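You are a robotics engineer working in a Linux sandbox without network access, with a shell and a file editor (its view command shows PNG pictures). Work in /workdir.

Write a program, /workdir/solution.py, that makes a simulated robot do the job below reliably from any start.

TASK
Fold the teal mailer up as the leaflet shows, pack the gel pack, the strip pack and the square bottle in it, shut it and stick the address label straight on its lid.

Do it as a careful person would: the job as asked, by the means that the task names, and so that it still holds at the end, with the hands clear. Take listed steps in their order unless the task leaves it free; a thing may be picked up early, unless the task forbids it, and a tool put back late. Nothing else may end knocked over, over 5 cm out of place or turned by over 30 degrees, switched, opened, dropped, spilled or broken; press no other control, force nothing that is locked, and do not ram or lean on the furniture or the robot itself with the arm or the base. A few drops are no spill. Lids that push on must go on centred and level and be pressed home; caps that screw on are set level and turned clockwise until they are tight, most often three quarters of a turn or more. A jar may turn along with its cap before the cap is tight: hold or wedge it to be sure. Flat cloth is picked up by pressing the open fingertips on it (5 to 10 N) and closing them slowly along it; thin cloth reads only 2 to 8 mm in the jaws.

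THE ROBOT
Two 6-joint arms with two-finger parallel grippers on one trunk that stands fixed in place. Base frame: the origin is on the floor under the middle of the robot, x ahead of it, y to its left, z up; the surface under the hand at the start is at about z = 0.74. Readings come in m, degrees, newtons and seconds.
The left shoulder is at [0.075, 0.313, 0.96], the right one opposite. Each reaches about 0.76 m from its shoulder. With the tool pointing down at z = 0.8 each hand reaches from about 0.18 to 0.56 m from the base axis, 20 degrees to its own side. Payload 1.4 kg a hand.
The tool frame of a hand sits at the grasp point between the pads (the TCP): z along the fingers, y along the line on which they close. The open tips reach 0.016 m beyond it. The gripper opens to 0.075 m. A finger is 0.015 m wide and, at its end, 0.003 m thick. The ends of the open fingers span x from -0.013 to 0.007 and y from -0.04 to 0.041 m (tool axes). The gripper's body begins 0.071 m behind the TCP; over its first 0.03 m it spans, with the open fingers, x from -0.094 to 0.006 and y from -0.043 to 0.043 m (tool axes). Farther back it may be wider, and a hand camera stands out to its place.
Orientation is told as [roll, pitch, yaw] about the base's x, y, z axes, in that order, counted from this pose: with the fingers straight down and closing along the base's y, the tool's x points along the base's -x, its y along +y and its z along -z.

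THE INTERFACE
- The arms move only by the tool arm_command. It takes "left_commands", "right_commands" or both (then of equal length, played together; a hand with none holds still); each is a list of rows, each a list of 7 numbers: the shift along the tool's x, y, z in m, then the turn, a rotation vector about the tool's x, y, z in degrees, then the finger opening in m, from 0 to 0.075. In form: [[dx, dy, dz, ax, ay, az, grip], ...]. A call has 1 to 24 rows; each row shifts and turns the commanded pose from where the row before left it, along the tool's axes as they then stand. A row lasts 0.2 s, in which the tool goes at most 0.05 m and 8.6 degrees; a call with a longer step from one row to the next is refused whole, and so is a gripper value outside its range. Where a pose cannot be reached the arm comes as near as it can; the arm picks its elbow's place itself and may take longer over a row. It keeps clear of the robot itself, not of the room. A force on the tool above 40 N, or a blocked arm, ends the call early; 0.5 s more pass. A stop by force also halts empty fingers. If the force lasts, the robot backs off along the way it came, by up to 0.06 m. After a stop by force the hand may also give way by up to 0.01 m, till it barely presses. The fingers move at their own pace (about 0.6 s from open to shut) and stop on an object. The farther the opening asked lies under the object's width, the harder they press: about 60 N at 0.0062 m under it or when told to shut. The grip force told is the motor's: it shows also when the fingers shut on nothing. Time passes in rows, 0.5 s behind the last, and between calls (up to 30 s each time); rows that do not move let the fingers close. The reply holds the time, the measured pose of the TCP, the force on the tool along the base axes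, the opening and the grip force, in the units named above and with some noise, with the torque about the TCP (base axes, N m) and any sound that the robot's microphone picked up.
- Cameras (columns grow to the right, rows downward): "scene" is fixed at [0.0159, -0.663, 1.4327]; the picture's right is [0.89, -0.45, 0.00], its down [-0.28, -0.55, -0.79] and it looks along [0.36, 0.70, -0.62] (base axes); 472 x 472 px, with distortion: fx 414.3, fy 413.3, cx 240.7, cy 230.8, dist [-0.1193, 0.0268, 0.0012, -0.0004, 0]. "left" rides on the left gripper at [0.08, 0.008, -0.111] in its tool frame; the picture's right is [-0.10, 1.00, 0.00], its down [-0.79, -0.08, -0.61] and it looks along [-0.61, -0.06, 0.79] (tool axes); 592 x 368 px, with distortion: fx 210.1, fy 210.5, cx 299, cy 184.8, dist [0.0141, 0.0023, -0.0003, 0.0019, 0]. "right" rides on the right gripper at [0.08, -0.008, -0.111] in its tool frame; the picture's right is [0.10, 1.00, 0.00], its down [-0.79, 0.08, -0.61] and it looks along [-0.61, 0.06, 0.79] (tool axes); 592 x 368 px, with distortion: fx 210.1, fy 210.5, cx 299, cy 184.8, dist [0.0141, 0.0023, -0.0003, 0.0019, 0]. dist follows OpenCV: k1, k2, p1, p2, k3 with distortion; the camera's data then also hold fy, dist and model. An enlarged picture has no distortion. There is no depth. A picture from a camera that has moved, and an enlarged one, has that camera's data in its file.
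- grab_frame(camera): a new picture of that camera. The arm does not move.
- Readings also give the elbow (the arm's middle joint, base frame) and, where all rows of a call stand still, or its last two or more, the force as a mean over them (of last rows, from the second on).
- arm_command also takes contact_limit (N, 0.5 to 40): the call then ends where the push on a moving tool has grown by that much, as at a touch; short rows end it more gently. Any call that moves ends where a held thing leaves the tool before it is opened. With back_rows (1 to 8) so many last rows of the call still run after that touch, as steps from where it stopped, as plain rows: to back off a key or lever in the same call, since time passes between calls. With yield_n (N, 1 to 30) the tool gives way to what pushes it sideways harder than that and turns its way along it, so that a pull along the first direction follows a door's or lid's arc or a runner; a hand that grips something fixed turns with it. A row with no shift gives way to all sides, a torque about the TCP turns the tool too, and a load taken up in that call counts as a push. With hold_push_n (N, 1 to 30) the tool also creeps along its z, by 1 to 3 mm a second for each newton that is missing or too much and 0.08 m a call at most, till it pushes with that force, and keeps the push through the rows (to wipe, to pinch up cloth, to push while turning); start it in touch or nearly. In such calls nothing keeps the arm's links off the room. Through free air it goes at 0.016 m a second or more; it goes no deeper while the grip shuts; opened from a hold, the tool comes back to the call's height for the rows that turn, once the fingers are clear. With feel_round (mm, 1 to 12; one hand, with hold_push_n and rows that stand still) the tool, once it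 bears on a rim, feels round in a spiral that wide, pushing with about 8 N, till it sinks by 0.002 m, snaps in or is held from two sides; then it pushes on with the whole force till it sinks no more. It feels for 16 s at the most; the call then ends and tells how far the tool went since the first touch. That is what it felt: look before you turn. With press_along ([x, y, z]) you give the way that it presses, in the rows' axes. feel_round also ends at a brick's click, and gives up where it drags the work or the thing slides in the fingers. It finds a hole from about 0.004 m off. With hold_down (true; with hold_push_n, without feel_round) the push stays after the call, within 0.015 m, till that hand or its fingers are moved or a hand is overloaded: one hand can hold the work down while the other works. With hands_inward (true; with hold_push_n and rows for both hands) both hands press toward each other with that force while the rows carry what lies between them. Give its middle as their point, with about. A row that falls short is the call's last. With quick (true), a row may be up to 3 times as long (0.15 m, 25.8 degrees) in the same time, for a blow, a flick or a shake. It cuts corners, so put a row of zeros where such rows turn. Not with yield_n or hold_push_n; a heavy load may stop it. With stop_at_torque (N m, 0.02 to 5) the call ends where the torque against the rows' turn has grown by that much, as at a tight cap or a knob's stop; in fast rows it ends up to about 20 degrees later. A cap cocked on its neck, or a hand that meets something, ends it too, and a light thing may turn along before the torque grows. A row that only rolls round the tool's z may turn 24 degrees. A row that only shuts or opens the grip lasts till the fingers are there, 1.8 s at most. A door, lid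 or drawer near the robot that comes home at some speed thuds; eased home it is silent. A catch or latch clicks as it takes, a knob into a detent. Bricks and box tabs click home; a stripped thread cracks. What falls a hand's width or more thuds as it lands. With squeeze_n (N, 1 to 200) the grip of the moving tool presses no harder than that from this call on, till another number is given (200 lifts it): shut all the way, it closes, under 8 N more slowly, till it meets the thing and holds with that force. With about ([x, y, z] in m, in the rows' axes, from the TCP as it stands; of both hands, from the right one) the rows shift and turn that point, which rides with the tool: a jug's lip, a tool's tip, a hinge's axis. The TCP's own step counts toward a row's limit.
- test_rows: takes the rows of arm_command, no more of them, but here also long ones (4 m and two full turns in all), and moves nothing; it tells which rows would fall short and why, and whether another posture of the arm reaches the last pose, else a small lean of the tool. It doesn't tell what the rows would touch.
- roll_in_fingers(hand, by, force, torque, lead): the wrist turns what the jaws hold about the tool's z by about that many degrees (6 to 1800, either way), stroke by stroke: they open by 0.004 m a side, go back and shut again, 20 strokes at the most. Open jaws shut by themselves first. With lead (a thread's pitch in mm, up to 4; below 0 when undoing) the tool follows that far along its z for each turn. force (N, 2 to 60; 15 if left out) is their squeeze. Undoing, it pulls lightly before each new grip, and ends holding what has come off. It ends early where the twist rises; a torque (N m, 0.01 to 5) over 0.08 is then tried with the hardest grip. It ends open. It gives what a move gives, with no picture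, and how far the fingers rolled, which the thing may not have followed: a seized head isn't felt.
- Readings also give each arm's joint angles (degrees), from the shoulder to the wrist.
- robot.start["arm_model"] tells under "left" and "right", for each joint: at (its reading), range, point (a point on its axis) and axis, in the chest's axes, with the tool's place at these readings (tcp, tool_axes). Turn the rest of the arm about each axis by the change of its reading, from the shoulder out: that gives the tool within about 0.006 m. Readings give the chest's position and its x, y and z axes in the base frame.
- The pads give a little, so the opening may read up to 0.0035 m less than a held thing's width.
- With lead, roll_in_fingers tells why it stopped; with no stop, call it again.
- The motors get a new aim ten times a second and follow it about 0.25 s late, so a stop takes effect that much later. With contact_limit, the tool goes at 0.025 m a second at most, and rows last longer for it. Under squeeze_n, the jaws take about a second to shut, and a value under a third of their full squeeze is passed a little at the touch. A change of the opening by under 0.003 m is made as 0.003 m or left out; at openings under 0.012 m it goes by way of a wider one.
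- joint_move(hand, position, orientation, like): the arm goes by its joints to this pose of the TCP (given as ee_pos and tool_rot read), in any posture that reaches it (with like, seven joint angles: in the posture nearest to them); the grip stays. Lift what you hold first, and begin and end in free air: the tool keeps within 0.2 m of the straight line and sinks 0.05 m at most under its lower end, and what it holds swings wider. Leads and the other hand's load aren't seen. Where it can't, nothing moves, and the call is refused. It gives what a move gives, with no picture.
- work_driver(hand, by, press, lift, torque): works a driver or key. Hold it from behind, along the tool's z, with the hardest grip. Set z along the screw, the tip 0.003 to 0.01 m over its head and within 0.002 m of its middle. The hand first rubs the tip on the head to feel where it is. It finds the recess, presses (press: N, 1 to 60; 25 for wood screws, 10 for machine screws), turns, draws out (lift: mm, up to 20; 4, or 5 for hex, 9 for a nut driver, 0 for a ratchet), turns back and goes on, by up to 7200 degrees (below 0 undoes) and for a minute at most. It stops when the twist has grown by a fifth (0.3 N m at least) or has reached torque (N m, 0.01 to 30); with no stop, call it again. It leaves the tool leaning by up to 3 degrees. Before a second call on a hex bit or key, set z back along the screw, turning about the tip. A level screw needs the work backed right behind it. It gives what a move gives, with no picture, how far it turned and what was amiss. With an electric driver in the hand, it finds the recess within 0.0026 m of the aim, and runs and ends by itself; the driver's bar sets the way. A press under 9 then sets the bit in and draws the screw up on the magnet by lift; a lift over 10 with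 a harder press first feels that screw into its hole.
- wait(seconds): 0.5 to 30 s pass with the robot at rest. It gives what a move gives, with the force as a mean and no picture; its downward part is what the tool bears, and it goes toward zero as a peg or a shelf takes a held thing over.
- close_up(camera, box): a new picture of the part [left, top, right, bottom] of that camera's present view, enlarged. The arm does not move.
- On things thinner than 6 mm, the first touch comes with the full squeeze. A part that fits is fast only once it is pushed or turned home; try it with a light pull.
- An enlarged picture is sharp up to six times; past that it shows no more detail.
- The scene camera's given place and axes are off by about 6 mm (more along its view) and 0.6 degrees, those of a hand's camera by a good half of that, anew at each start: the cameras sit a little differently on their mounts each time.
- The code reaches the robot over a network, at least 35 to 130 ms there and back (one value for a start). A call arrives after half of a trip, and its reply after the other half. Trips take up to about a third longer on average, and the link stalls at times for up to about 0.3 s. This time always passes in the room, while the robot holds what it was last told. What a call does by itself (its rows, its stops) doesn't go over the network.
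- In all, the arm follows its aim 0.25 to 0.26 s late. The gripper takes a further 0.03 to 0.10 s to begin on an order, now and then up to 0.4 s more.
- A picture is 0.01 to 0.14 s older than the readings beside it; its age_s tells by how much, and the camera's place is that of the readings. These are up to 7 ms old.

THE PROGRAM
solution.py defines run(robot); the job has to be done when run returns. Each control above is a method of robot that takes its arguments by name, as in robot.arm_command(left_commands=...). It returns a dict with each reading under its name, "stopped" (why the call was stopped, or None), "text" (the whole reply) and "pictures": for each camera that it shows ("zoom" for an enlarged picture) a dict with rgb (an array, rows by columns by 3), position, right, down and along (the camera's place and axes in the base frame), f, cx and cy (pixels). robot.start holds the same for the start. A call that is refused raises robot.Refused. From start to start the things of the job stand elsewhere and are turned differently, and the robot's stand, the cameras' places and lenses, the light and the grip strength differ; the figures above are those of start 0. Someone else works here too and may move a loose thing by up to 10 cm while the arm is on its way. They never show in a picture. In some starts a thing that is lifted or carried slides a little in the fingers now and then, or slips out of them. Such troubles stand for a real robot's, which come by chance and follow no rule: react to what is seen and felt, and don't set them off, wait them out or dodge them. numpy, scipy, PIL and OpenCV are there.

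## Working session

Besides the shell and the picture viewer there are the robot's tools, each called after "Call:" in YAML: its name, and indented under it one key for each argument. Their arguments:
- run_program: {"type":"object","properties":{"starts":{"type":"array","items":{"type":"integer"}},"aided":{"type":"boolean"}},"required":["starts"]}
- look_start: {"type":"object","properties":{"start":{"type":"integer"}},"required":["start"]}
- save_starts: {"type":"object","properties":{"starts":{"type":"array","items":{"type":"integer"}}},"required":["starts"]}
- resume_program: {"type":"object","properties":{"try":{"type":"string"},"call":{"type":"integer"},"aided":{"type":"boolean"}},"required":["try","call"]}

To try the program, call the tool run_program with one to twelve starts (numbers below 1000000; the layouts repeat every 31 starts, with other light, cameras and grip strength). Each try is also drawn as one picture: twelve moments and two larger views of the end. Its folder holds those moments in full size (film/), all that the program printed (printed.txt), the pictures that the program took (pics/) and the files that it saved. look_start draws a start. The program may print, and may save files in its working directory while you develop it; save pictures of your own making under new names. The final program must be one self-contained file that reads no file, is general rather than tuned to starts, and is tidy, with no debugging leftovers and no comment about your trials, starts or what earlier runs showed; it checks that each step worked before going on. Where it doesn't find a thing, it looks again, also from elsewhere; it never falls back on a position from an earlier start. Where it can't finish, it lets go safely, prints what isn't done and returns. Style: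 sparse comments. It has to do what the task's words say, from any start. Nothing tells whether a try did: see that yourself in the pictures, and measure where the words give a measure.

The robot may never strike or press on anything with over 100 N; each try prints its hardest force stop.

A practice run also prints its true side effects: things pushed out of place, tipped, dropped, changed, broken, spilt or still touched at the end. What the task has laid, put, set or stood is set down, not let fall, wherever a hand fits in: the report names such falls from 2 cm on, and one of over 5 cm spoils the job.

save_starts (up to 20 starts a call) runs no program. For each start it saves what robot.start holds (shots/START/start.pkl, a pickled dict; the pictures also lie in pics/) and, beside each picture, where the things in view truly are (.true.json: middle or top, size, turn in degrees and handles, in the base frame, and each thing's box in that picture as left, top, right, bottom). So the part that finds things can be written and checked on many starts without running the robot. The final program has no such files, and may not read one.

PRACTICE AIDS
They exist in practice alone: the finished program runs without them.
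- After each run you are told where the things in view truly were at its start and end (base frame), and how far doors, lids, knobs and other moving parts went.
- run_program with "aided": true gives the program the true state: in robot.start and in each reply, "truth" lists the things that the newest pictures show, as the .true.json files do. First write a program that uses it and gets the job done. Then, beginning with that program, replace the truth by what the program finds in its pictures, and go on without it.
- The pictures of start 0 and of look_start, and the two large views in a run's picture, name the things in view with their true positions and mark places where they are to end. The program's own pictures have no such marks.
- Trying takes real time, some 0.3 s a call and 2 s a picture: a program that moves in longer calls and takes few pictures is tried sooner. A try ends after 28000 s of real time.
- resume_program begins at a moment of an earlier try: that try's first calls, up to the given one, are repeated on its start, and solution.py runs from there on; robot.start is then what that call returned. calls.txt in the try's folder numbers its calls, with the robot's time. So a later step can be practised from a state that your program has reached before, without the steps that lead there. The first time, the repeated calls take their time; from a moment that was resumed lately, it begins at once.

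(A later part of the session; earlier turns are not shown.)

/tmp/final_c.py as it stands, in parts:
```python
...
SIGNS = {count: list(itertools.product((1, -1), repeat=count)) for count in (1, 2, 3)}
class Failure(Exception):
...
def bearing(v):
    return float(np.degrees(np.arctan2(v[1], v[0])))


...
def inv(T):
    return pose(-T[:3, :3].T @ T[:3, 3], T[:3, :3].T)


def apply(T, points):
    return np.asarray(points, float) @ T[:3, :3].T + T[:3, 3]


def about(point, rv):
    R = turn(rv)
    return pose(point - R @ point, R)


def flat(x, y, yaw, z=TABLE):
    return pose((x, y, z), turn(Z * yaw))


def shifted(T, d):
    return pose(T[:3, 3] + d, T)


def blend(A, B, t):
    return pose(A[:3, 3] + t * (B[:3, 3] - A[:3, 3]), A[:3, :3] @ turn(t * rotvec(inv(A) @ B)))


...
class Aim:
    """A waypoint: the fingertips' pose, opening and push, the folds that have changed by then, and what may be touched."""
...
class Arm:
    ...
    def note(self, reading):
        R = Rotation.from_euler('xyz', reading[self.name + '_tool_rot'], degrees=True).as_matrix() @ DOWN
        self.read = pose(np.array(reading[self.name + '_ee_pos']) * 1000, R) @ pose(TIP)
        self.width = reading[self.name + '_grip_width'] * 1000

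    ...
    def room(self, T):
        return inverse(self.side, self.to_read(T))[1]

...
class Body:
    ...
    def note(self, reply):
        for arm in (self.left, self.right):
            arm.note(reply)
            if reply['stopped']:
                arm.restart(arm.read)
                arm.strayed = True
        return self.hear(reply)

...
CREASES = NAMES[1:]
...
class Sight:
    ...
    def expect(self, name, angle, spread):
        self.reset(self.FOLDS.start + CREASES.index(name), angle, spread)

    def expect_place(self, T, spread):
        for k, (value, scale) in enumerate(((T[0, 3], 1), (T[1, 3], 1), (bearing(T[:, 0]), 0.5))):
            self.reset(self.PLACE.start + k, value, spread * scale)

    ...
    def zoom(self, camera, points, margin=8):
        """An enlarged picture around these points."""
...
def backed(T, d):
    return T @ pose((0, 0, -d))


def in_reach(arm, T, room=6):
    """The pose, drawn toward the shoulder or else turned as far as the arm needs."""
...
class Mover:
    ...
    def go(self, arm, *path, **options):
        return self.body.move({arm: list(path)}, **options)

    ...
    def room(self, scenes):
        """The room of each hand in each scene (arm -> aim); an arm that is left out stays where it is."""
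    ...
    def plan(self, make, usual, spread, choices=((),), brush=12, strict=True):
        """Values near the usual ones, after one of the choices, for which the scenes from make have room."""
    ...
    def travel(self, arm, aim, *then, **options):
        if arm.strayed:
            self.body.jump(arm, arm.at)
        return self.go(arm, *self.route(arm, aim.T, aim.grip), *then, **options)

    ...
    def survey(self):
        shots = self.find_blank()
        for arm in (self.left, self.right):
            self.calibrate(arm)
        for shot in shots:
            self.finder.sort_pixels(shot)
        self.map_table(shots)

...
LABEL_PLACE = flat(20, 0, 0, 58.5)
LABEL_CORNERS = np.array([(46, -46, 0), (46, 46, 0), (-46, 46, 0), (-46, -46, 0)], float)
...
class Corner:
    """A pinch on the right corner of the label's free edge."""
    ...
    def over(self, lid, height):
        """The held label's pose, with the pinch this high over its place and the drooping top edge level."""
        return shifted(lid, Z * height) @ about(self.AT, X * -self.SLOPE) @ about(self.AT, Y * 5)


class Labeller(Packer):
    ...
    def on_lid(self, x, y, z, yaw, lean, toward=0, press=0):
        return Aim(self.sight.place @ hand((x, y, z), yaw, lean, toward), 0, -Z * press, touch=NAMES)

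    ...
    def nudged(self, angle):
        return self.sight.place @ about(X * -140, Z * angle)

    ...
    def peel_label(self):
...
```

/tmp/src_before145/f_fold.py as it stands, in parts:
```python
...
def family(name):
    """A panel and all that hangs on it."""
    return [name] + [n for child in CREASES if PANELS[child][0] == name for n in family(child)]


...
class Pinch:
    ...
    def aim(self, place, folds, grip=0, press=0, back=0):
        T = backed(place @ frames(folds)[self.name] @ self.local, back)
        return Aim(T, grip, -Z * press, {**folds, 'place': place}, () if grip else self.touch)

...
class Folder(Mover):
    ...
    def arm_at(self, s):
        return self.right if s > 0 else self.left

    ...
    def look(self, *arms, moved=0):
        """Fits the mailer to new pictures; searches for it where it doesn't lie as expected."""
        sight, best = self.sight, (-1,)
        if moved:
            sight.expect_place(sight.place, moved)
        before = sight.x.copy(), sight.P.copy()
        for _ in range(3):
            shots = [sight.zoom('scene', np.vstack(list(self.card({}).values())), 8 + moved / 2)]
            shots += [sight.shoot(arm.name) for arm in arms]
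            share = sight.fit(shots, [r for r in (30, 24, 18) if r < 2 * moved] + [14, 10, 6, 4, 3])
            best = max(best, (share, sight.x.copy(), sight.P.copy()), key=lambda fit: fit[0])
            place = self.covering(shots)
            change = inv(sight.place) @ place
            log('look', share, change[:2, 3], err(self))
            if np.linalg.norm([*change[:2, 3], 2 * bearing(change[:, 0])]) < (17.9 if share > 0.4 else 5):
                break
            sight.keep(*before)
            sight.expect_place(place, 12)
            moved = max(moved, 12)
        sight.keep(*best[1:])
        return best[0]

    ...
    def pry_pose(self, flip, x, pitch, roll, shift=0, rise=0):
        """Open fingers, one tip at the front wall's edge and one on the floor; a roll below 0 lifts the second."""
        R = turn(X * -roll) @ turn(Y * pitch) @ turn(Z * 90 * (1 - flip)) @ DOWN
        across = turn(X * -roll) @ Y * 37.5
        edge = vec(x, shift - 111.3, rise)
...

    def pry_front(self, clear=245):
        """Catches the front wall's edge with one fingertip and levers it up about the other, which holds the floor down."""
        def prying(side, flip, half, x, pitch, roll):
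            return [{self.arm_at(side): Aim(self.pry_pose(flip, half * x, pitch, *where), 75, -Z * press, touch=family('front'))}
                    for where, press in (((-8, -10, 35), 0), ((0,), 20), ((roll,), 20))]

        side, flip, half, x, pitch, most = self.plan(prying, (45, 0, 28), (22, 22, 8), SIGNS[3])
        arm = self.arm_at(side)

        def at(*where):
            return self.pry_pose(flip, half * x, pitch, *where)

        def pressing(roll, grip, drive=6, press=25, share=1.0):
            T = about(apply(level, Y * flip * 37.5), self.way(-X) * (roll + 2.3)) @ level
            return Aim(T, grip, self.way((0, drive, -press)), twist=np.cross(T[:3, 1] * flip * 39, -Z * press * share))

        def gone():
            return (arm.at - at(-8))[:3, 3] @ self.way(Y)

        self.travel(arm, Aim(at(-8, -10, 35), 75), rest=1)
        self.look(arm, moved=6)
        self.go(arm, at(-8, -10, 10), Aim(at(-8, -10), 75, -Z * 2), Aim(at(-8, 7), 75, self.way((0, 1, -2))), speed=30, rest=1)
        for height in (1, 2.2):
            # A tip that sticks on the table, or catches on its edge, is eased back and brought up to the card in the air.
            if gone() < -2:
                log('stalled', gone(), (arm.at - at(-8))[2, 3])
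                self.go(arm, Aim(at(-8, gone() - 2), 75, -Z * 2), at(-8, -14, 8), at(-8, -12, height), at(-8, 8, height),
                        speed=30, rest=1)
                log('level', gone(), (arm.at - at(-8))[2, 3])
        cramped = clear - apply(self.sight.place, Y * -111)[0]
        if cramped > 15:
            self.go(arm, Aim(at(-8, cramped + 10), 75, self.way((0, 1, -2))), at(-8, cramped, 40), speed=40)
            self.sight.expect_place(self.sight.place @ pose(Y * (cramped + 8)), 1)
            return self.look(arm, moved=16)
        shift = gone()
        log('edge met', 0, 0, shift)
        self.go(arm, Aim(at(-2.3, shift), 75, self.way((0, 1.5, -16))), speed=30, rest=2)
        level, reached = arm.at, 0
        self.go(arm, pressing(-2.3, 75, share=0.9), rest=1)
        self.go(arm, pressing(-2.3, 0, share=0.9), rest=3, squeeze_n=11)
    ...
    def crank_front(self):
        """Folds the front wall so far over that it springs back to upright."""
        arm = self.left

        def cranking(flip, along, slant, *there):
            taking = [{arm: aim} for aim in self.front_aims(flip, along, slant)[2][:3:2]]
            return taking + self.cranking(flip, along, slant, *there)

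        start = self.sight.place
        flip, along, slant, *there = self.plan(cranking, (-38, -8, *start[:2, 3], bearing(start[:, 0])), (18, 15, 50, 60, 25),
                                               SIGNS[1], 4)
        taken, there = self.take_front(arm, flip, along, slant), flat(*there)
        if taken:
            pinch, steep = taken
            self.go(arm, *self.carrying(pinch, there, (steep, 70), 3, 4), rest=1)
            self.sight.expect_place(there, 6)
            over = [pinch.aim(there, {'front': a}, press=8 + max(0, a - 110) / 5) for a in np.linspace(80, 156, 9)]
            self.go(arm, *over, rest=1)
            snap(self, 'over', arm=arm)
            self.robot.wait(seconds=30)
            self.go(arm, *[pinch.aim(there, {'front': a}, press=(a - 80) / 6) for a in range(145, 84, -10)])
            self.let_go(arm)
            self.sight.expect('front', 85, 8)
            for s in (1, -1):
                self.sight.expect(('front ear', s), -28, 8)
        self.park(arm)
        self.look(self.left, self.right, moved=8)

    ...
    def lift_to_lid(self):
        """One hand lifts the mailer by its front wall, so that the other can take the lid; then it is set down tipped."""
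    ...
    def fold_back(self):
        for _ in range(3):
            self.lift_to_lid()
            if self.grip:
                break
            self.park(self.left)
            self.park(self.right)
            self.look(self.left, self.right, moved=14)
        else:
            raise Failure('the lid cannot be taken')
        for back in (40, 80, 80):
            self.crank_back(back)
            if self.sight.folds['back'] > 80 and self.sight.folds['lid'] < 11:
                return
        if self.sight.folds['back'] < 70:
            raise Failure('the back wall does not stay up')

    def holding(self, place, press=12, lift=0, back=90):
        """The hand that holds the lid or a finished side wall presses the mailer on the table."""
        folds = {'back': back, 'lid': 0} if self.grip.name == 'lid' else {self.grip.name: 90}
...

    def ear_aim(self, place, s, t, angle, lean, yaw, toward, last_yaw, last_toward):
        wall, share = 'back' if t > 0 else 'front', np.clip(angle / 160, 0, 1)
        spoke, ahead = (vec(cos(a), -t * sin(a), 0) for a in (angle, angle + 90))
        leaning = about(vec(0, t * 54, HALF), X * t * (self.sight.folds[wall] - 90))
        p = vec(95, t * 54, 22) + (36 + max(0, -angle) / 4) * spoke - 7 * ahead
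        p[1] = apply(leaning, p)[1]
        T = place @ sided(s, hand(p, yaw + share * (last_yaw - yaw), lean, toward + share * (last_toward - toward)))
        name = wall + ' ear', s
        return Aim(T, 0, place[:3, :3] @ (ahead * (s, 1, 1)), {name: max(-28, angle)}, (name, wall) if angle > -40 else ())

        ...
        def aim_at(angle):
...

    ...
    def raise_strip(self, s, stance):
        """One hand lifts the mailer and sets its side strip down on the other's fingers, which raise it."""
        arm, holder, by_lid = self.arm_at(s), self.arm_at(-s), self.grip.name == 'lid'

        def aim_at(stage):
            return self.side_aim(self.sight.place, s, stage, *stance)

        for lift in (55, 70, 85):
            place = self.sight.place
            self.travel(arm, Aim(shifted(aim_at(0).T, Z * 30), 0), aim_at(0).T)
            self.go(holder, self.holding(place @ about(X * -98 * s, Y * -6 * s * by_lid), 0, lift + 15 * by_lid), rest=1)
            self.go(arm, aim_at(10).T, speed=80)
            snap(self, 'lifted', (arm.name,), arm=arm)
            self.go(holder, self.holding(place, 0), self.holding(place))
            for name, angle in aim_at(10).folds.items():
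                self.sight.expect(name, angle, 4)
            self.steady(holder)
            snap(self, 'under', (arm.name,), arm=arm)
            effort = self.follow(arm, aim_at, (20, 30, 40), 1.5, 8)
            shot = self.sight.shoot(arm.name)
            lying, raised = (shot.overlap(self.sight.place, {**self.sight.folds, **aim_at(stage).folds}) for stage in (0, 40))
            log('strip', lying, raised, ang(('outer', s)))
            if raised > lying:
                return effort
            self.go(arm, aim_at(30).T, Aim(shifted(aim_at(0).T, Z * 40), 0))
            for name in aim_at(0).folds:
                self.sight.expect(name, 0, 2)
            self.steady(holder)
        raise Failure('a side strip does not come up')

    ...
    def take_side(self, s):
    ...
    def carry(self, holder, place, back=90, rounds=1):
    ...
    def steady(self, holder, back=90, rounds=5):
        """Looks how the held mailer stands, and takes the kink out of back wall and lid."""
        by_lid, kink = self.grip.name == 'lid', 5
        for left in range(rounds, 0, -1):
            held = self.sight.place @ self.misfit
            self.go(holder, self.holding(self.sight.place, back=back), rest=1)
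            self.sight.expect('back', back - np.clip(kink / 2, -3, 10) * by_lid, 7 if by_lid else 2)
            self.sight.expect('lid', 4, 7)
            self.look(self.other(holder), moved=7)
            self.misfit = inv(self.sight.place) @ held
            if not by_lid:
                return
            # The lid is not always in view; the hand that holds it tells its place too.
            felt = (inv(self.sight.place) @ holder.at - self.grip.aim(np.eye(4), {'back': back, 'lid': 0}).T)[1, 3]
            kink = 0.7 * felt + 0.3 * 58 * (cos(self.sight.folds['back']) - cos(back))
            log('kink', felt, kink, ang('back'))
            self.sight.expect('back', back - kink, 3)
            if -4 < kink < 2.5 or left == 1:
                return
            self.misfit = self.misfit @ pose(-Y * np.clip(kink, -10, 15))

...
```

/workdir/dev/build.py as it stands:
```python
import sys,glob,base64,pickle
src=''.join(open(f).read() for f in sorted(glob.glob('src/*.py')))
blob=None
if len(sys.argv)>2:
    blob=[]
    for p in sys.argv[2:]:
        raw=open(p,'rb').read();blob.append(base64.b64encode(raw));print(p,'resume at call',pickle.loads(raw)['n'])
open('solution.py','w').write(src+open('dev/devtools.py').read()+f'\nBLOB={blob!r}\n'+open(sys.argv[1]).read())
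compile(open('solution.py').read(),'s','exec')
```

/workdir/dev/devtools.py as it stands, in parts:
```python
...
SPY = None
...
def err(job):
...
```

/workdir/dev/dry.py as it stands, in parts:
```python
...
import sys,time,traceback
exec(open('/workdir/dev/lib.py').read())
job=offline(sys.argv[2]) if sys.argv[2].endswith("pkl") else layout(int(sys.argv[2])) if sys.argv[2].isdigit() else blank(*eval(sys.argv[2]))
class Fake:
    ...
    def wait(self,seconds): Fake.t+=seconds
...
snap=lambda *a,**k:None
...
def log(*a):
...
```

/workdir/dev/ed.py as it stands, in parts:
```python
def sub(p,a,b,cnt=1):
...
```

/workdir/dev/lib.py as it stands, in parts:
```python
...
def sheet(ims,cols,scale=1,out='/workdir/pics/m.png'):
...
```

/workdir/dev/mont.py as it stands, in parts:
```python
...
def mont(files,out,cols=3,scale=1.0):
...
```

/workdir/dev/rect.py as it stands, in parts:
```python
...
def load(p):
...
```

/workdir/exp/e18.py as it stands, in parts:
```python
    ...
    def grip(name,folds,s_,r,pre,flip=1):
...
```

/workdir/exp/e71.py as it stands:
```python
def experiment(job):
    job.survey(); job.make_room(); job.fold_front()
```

View /workdir/pics/m.png

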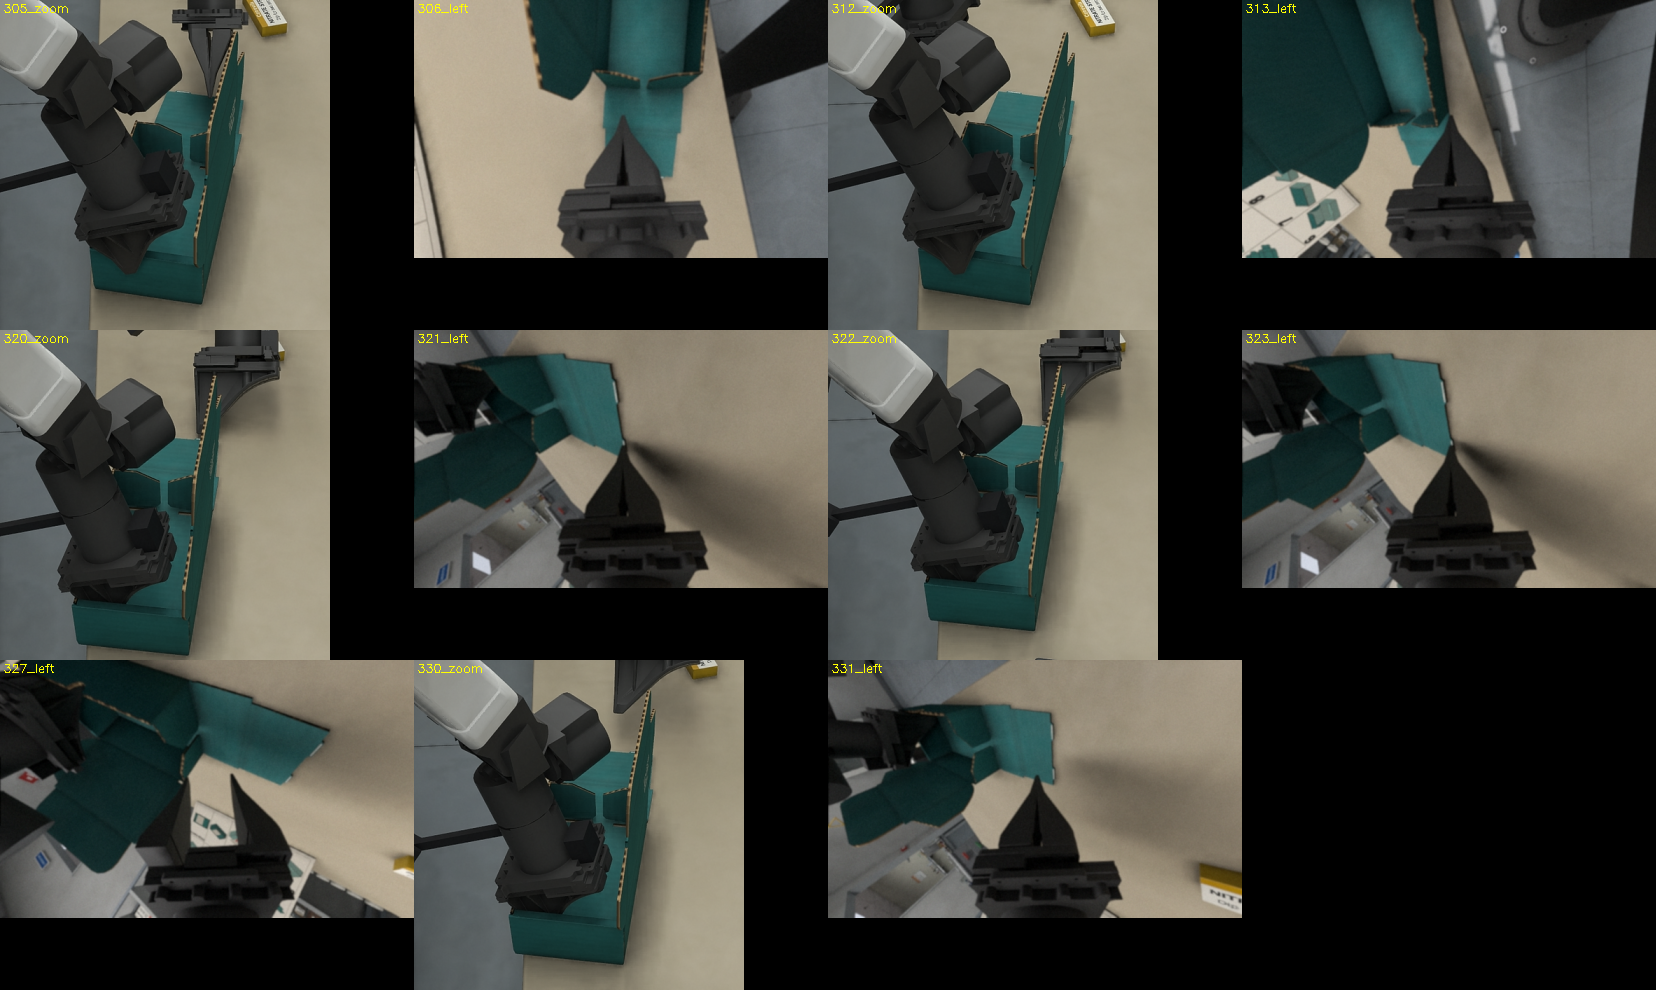

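```bash
cd /workdir; cp -r src /tmp/src_before149; cat > /tmp/e.py <<'E'
exec(open('/workdir/dev/ed.py').read())
F='/workdir/src/f_fold.py'
sub(F,'''        """Catches the front wall's edge with one fingertip and levers it up about the other, which holds the floor down."""
        def prying(side, flip, half, x, pitch, roll):
            return [{self.arm_at(side): Aim(self.pry_pose(flip, half * x, pitch, *where), 75, -Z * press, touch=family('front'))}
                    for where, press in (((-8, -10, 35), 0), ((0,), 20), ((roll,), 20))]

        side, flip, half, x, pitch, most = self.plan(prying, (45, 0, 28), (22, 22, 8), SIGNS[3])
''','''        """Catches the front wall's edge with one fingertip and levers it up about the other, which holds the floor down.

        An edge that lies short of the clear distance from the robot is only pushed away.
        """
        def prying(side, flip, half, x, pitch, roll):
            stages = [((-8, -10), 2)] if cramped > 15 else [((0,), 20), ((roll,), 20)]
            return [{self.arm_at(side): Aim(self.pry_pose(flip, half * x, pitch, *where), 75, -Z * press, touch=family('front'))}
                    for where, press in [((-8, -10, 35), 0)] + stages]

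        cramped = clear - apply(self.sight.place, Y * -111)[0]
        side, flip, half, x, pitch, most = self.plan(prying, (45, 0, 28), (22, 22, 8), SIGNS[3], strict=cramped <= 15)
''')
sub(F,'''        cramped = clear - apply(self.sight.place, Y * -111)[0]
        if cramped > 15:
            self.go(arm, Aim(at(-8, cramped''','''        if cramped > 15:
            self.go(arm, Aim(at(-8, cramped''')
sub(F,'''            self.lift_to_lid()
            if self.grip:
                break
''','''            self.lift_to_lid()
            if self.grip and self.has_hold(self.left):
                break
            self.grip = None
''')
sub(F,'''    def ear_aim(self''','''    def has_hold(self, holder):
        return holder.width > (0.9 if self.grip.name == 'lid' else 5)

    def regain(self, holder):
        """Takes the mailer anew if it has slipped out of the fingers; tells whether it had."""
        for attempt in range(4):
            if self.has_hold(holder):
                return attempt > 0
            log('lost', holder.width, err(self))
            self.go(holder, Aim(holder.at, 0), in_reach(holder, backed(holder.at, 85)), speed=80, rest=1)
            if self.grip.name == 'lid':
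                self.sight.expect('back', 80, 12)
                self.sight.expect('lid', 0, 5)
            self.look(self.left, self.right, moved=16)
            snap(self, 'lost', ('scene', holder.name), arm=holder)
            if self.grip.name == 'lid':
                before, there = (self.grip.aim(self.sight.place, self.sight.folds, 50, back=back) for back in (85, 0))
                self.travel(holder, before, there)
                self.go(holder, Aim(there.T, 0), rest=3)
                self.misfit = np.eye(4)
                self.go(holder, self.holding(self.sight.place), speed=80)
            else:
                self.take_side(holder.side * -1)
            snap(self, 'regained', ('scene',), arm=holder)
        raise Failure('the mailer cannot be taken again')

    def ear_aim(self''')
sub(F,'''        for lift in (55, 70, 85):
            place = self.sight.place
''','''        for lift in (55, 60, 70, 85):
            place = self.sight.place
''')
sub(F,'''            self.go(arm, aim_at(10).T, speed=80)
            snap(self, 'lifted', (arm.name,), arm=arm)
''','''            if self.has_hold(holder):
                self.go(arm, aim_at(10).T, speed=80)
                self.body.note(self.robot.wait(seconds=0.5))
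            snap(self, 'lifted', (arm.name,), arm=arm)
            if not self.has_hold(holder):
                self.go(arm, aim_at(0).T, shifted(aim_at(0).T, Z * 70))
                self.regain(holder)
                self.carry(holder, place, rounds=3)
                continue
''')
sub(F,'''        start = self.sight.place
        change = inv(start) @ place
        if np.linalg.norm(change[:2, 3]) > 8 or abs(bearing(change[:, 0])) > 3:
            self.go(holder, *[self.holding(blend(start, place, t), 0, 6) for t in np.linspace(0, 1, 6)], rest=1)
            self.go(holder, self.holding(place, 2), self.holding(place))
            self.sight.expect_place(place, 8)
        self.steady(holder, back, rounds)
''','''        for _ in range(3):
            start = self.sight.place
            change = inv(start) @ place
            if np.linalg.norm(change[:2, 3]) > 8 or abs(bearing(change[:, 0])) > 3:
                self.go(holder, *[self.holding(blend(start, place, t), 0, 6) for t in np.linspace(0, 1, 6)], rest=1)
                self.go(holder, self.holding(place, 2), self.holding(place))
                self.sight.expect_place(place, 8)
            if not self.regain(holder):
                break
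        self.steady(holder, back, rounds)
''')
sub(F,'''        for left in range(rounds, 0, -1):
            held = self.sight.place @ self.misfit
''','''        for left in range(rounds, 0, -1):
            self.regain(holder)
            held = self.sight.place @ self.misfit
''')
sub(F,'''                self.go(arm, aim_at(10).T, speed=80)
                self.body.note(self.robot.wait(seconds=0.5))
''','''                self.go(arm, aim_at(10).T, speed=80)
''')
sub(F,"self.take_side(holder.side * -1)","self.take_side(self.grip.name[1])")
E
python3 /tmp/e.py; cat dev/ed.py; timeout 300 python3 dev/dry.py exp/e71.py 8 2>&1 | grep -E "prying|Error|robot time" | cut -c1-200
grep -hE "\] (held|over) " runs/1{35,36,44}_*/log.txt | grep "| l at" | sed 's/.* w //' | sort -n | awk 'NR==1{print} {l=$0} END{print l}'
```

```text
def sub(p,a,b,cnt=1):
    s=open(p).read(); assert a in s,(p,a); open(p,'w').write(s.replace(a,b) if cnt==0 else s.replace(a,b,cnt))
def between(p,a,b,new):
    s=open(p).read(); i=s.index(a); j=s.index(b,i) if b else len(s); open(p,'w').write(s[:i]+new+s[j:])
A,B,M,R,D,E,F=('/workdir/src/'+n+'.py' for n in 'a_geom b_arm c_model c_room d_sight e_job f_fold'.split())
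G='/workdir/src/g_lid.py'
plan prying [ -1.  -1.  -1.  67. -22.  28.] [15. 19. -2. 50. 50. 50.] 2.51 0l.trunk=-2 1l.trunk=-2
plan prying [-1.  1. -1. 45.  0. 28.] [17. 34. 31. 50. 50. 50.] 0.0 
plan prying [-1.  1. -1. 45.  0. 28.] [15. 34. 38. 50. 50. 50.] 0.0 
robot time 228 cpu 24.6
2.1
4.2
```

```bash
cd /workdir; cat > /tmp/lab.py <<'E'
import glob,sys,json,cv2,numpy as np
sys.path.insert(0,'dev'); from mont import mont
out=[]
for r in sorted(glob.glob('runs/148_*')):
    fs=sorted(glob.glob(r+'/pics/*.png'),key=lambda f:int(f.split('/')[-1].split('_')[0]))
    k=[i for i,f in enumerate(fs) if f.endswith('right.png')]
    if not k or len(fs)-k[-1]<6: continue
    z=fs[k[-1]+1:]
    n=[int(f.split('/')[-1].split('_')[0]) for f in z]
    if n[0]<450: continue
    print(r,n)
    for f in z[:4]:
        im=cv2.resize(cv2.imread(f),None,fx=.38,fy=.38,interpolation=cv2.INTER_AREA); cv2.putText(im,r[-4:]+' '+f.split('/')[-1][:3],(3,12),0,0.4,(0,255,255),1); out.append(im)
mont(out,'pics/m.png',8,1.0)
E
rm -f pics/m.png; python3 /tmp/lab.py
```

```text
runs/148_start1025 [570, 572, 576, 578, 581, 583, 587, 589, 617, 619]
runs/148_start1026 [626, 628, 632, 634, 638, 640, 662, 664]
runs/148_start1027 [596, 598, 601, 603, 606, 608, 612, 614, 636, 638]
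runs/148_start1028 [585, 587, 590, 593, 597, 599, 623, 625]
runs/148_start1029 [584, 586, 589, 591, 594, 596, 599, 601, 606, 608, 611, 613, 635, 637]
runs/148_start1030 [580, 582, 585, 587, 591, 593, 617, 619]
runs/148_start1032 [603, 605, 608, 610, 614, 616, 640, 642]
runs/148_start1033 [593, 595, 598, 600, 603, 605, 609, 611, 614, 616, 639, 641]
runs/148_start1034 [623, 625, 628, 630, 634, 636, 639, 641, 663, 665]
runs/148_start1035 [595, 597, 600, 602, 606, 608, 630, 632]
```

View /workdir/pics/m.png

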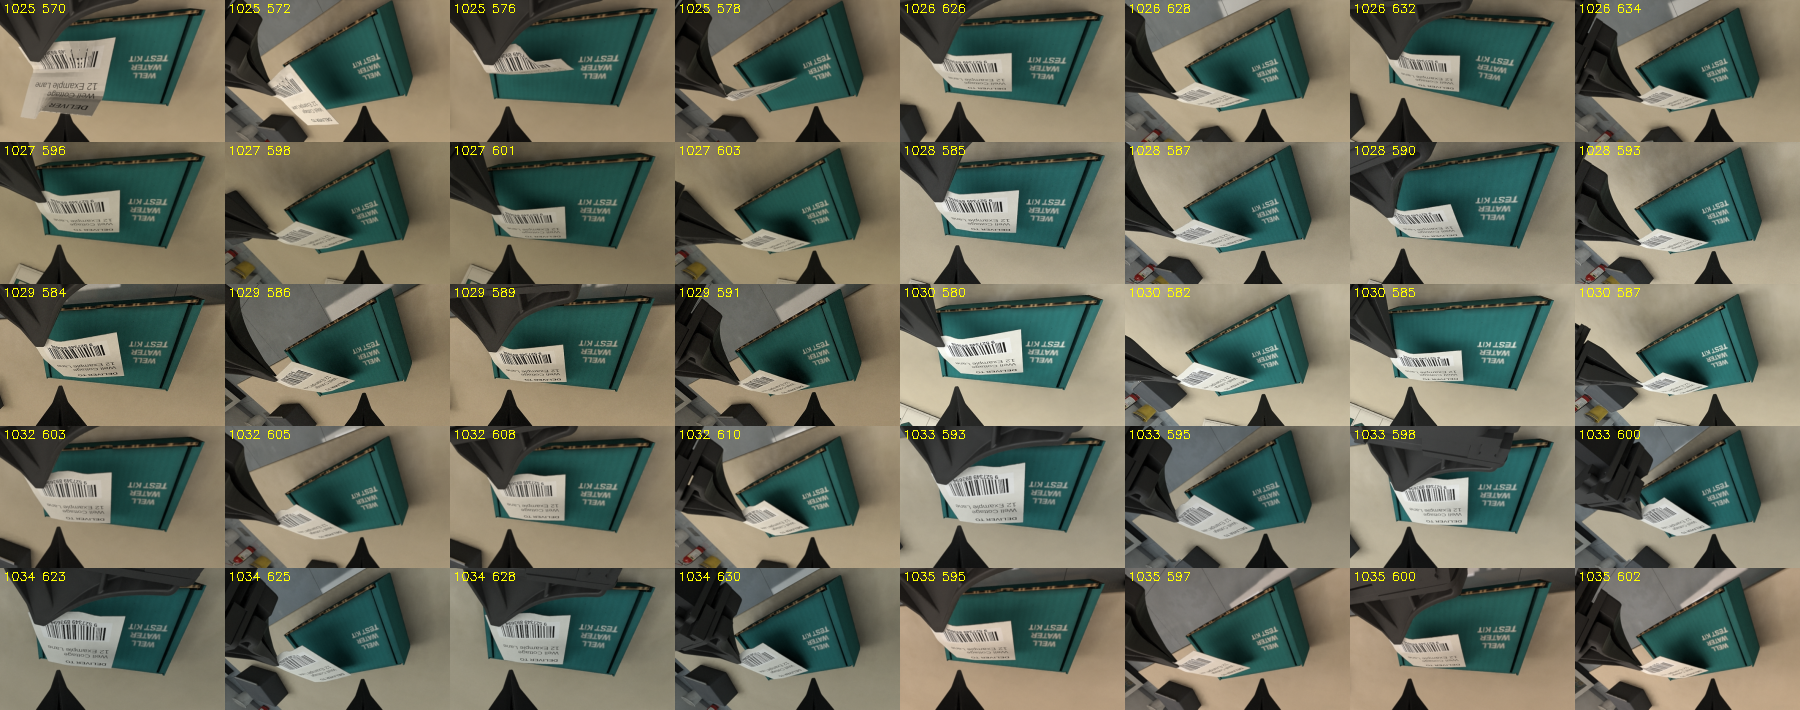

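```bash
cd /workdir; grep -E "plan labelling|\] label |hover|\] box" runs/145_start1017/log.txt | cut -c1-190 | head -24; grep -E "plan labelling" runs/136_start149/log.txt runs/135_start133/log.txt runs/135_start126/log.txt| cut -c1-120; cat > /tmp/lab2.py <<'E'
exec(open('/workdir/dev/lib.py').read())
import glob
ims=[]
for r in ('145_start1017','136_start149','135_start133'):
    fs=sorted(glob.glob(f'runs/{r}/shots_*_watch.pkl'),key=lambda f:int(f.split('shots_')[1].split('_')[0]))
    n0=int([l for l in open(f'runs/{r}/log.txt') if '] label ' in l][0][1:].split(']')[0])
    fs=[f for f in fs if int(f.split('shots_')[1].split('_')[0])>=n0-3][:4]
    for f in fs:
        d=pickle.load(open(f,'rb')); im=cv2.imdecode(d['shots'][0]['picture']['rgb'],1)[...,::-1].copy(); cv2.putText(im,f[5:],(3,15),0,.5,(0,255,255),1); ims.append(im)
sheet(ims,4,.7)
E
rm -f pics/m.png; python3 /tmp/lab2.py
```

```text
[4] plan labelling [ -1. -15.  32.   1.] [ 6. 58. 25. 32. 41. 33.] 0.0 
[4] plan labelling [ -1. -15.  32.] [ 6. 58. 25. 31. 41. 32.] 0.0 
[17] box 0.62 [-0.3 -4.7 -0.1] -0.27
[19] box 0.62 [-0.4  0.4 -1.3] 0.4
[19] label 0 0.33 [-0.9 -2.7  1.2  2.6 -6.3 -0.9  9.1 -0.9]
[19] label -15 0.22 [-1.7 -9.3 -0.1  7.2 -1.2  6.3  0.2  5.4]
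[19] label 15 0.22 [ 4.  -4.7 -0.8  7.  -2.6 -1.1  6.  -2. ]
[19] label -30 0.18 [ -2.6 -10.8  -2.8   2.9   4.2   6.1   1.3  -0.9]
[19] label 30 0.15 [ 5.  -4.2  2.3  6.1 -0.2  1.4  2.3 -2.5]
[23] box 1.0 [ 0.1 -2.6 -1.2] -0.27
[25] box 0.6 [ 0.2  3.  -1.7] 0.32
[25] label 0 0.66 [ 2.5  2.4  3.5 -7.9  3.9  8.1 24.3  3.4]
[25] hover [ 50.8 -37.8  79.9  35.1  32.   21.2 -57.   19.3  28.5 -40.5 -47.3  91.5] [ 0.  -4.5 -3.2] [ 30.3 -33.3  -3.4] TRUE label [0.373, -0.023, 0.856] -84.0 t45 [0.818, 0.893] lid [0.38
[28] box 1.0 [-0.1 -2.6 -0.7] -0.32
[30] box 0.6 [-0.3  1.3 -0.6] -0.51
[30] label 0 0.79 [ 1.1 -1.   3.6 -9.   2.1  9.2 17.6  2.9]
[30] hover [ 53.7 -22.2  71.6  44.6  47.9  12.3 -47.5  39.4  15.1 -38.2 -29.   76.8] [ 0.  -1.8 -1.4] [ 31.8 -29.9  -3.4] TRUE label [0.391, -0.03, 0.841] -87.0 t45 [0.806, 0.876] lid [0.382
[33] box 1.0 [-0.7 -2.3 -1.1] -0.02
[35] box 0.61 [-0.1  2.1 -0.5] 0.05
[35] label 0 0.84 [-0.1  0.6  2.  -7.8  4.3  7.7 23.1  2.2]
[35] hover [ 51.2 -21.7  67.9  47.9  49.5   9.2 -45.2  44.7   6.5 -41.1 -22.4  71.2] [-0.   1.6  1.8] [ 33.1 -31.4  -1.8] TRUE label [0.393, -0.031, 0.838] -89.0 t46 [0.804, 0.872] lid [0.38
[38] box 0.6 [-1.1 -2.2 -1.7] -0.04
[40] box 0.58 [-0.2  1.6 -0.4] 0.02
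[40] label 0 0.88 [-0.6  0.4  4.  -8.7  4.1  7.4 25.1  4.5]
runs/136_start149/log.txt:[569] plan labelling [ -1. -19.  33.   1.] [ 5. 54. 25. 22. 50. 22.] 0.01 
runs/136_start149/log.txt:[569] plan labelling [ -1. -19.  33.] [ 5. 54. 25. 22. 50. 21.] 0.01 
runs/135_start133/log.txt:[564] plan labelling [-1.  5. 32.  1.] [26. 60. 18. 50. 22. 50.] 0.01 
runs/135_start133/log.txt:[564] plan labelling [-1. -5. 32.] [29. 61. 19. 39. 21. 50.] 0.0 grep: runs/135_start126/log.txt: No such file or directory
```

View /workdir/pics/m.png

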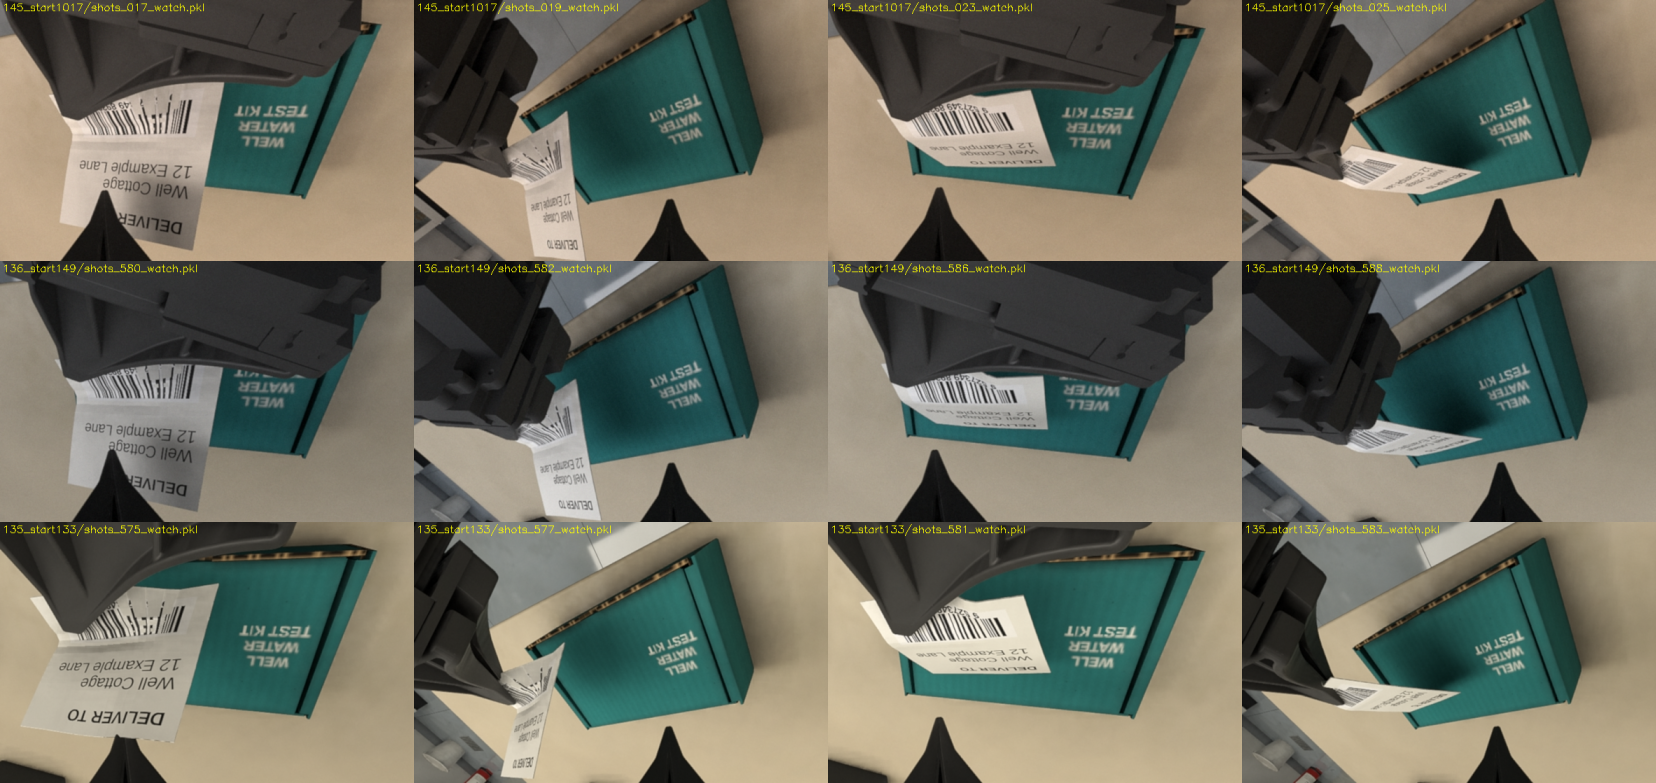

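```bash
cd /workdir; cat > exp/e80.py <<'E'
def hang(job, tag, corner, pics=True):
    arm = job.right
    shot = job.sight.zoom('left', apply(arm.at @ inv(corner.local), LABEL_CORNERS * 1.5), 30)
    cv2.imwrite(f's{SPY.n:03d}_{tag}.jpg', np.ascontiguousarray(shot.rgb[..., ::-1]).astype('u1'))
    t = SPY.fresh.get('address label')
    log('HANG', tag, t and (t['tilt'], np.array(t['foot_top_z']) * 1000 - arm.at[2, 3], np.array(t['centre']) * 1000 - arm.at[:3, 3]), arm.width)

def experiment(job):
    job.survey()
    job.sight.expect_place(flat(max(job.edge + 50, 390), 0, -90), 2)
    for n in CREASES: job.sight.expect(n, 90, 1)
    Labeller.nudge = lambda s, a: s.sight.expect_place(s.nudged(a), 2)
    corner = job.peel_label()
    if not corner: return
    arm = job.right
    job.travel(job.left, Aim(in_reach(job.left, job.on_lid(-110, 30, 120, 60, 35).T), 0), rest=2)
    hang(job, 'peeled', corner)
    hover = arm.goal
    steep = corner.over(job.sight.place @ LABEL_PLACE, 110) @ about(Corner.AT, X * -STEEP) @ corner.local
    for k in range(3):
        if k < 2: job.go(arm, steep, speed=80, rest=2); log('room', arm.room(steep))
        job.go(arm, Aim(arm.goal, 5), rest=3)
        job.go(arm, Aim(arm.goal, 0), rest=3)
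        job.go(arm, hover, speed=80, rest=2)
        hang(job, f'ease{k}', corner)
STEEP = 38
E
python3 dev/build.py exp/e80.py
```

```text
(no output)
```

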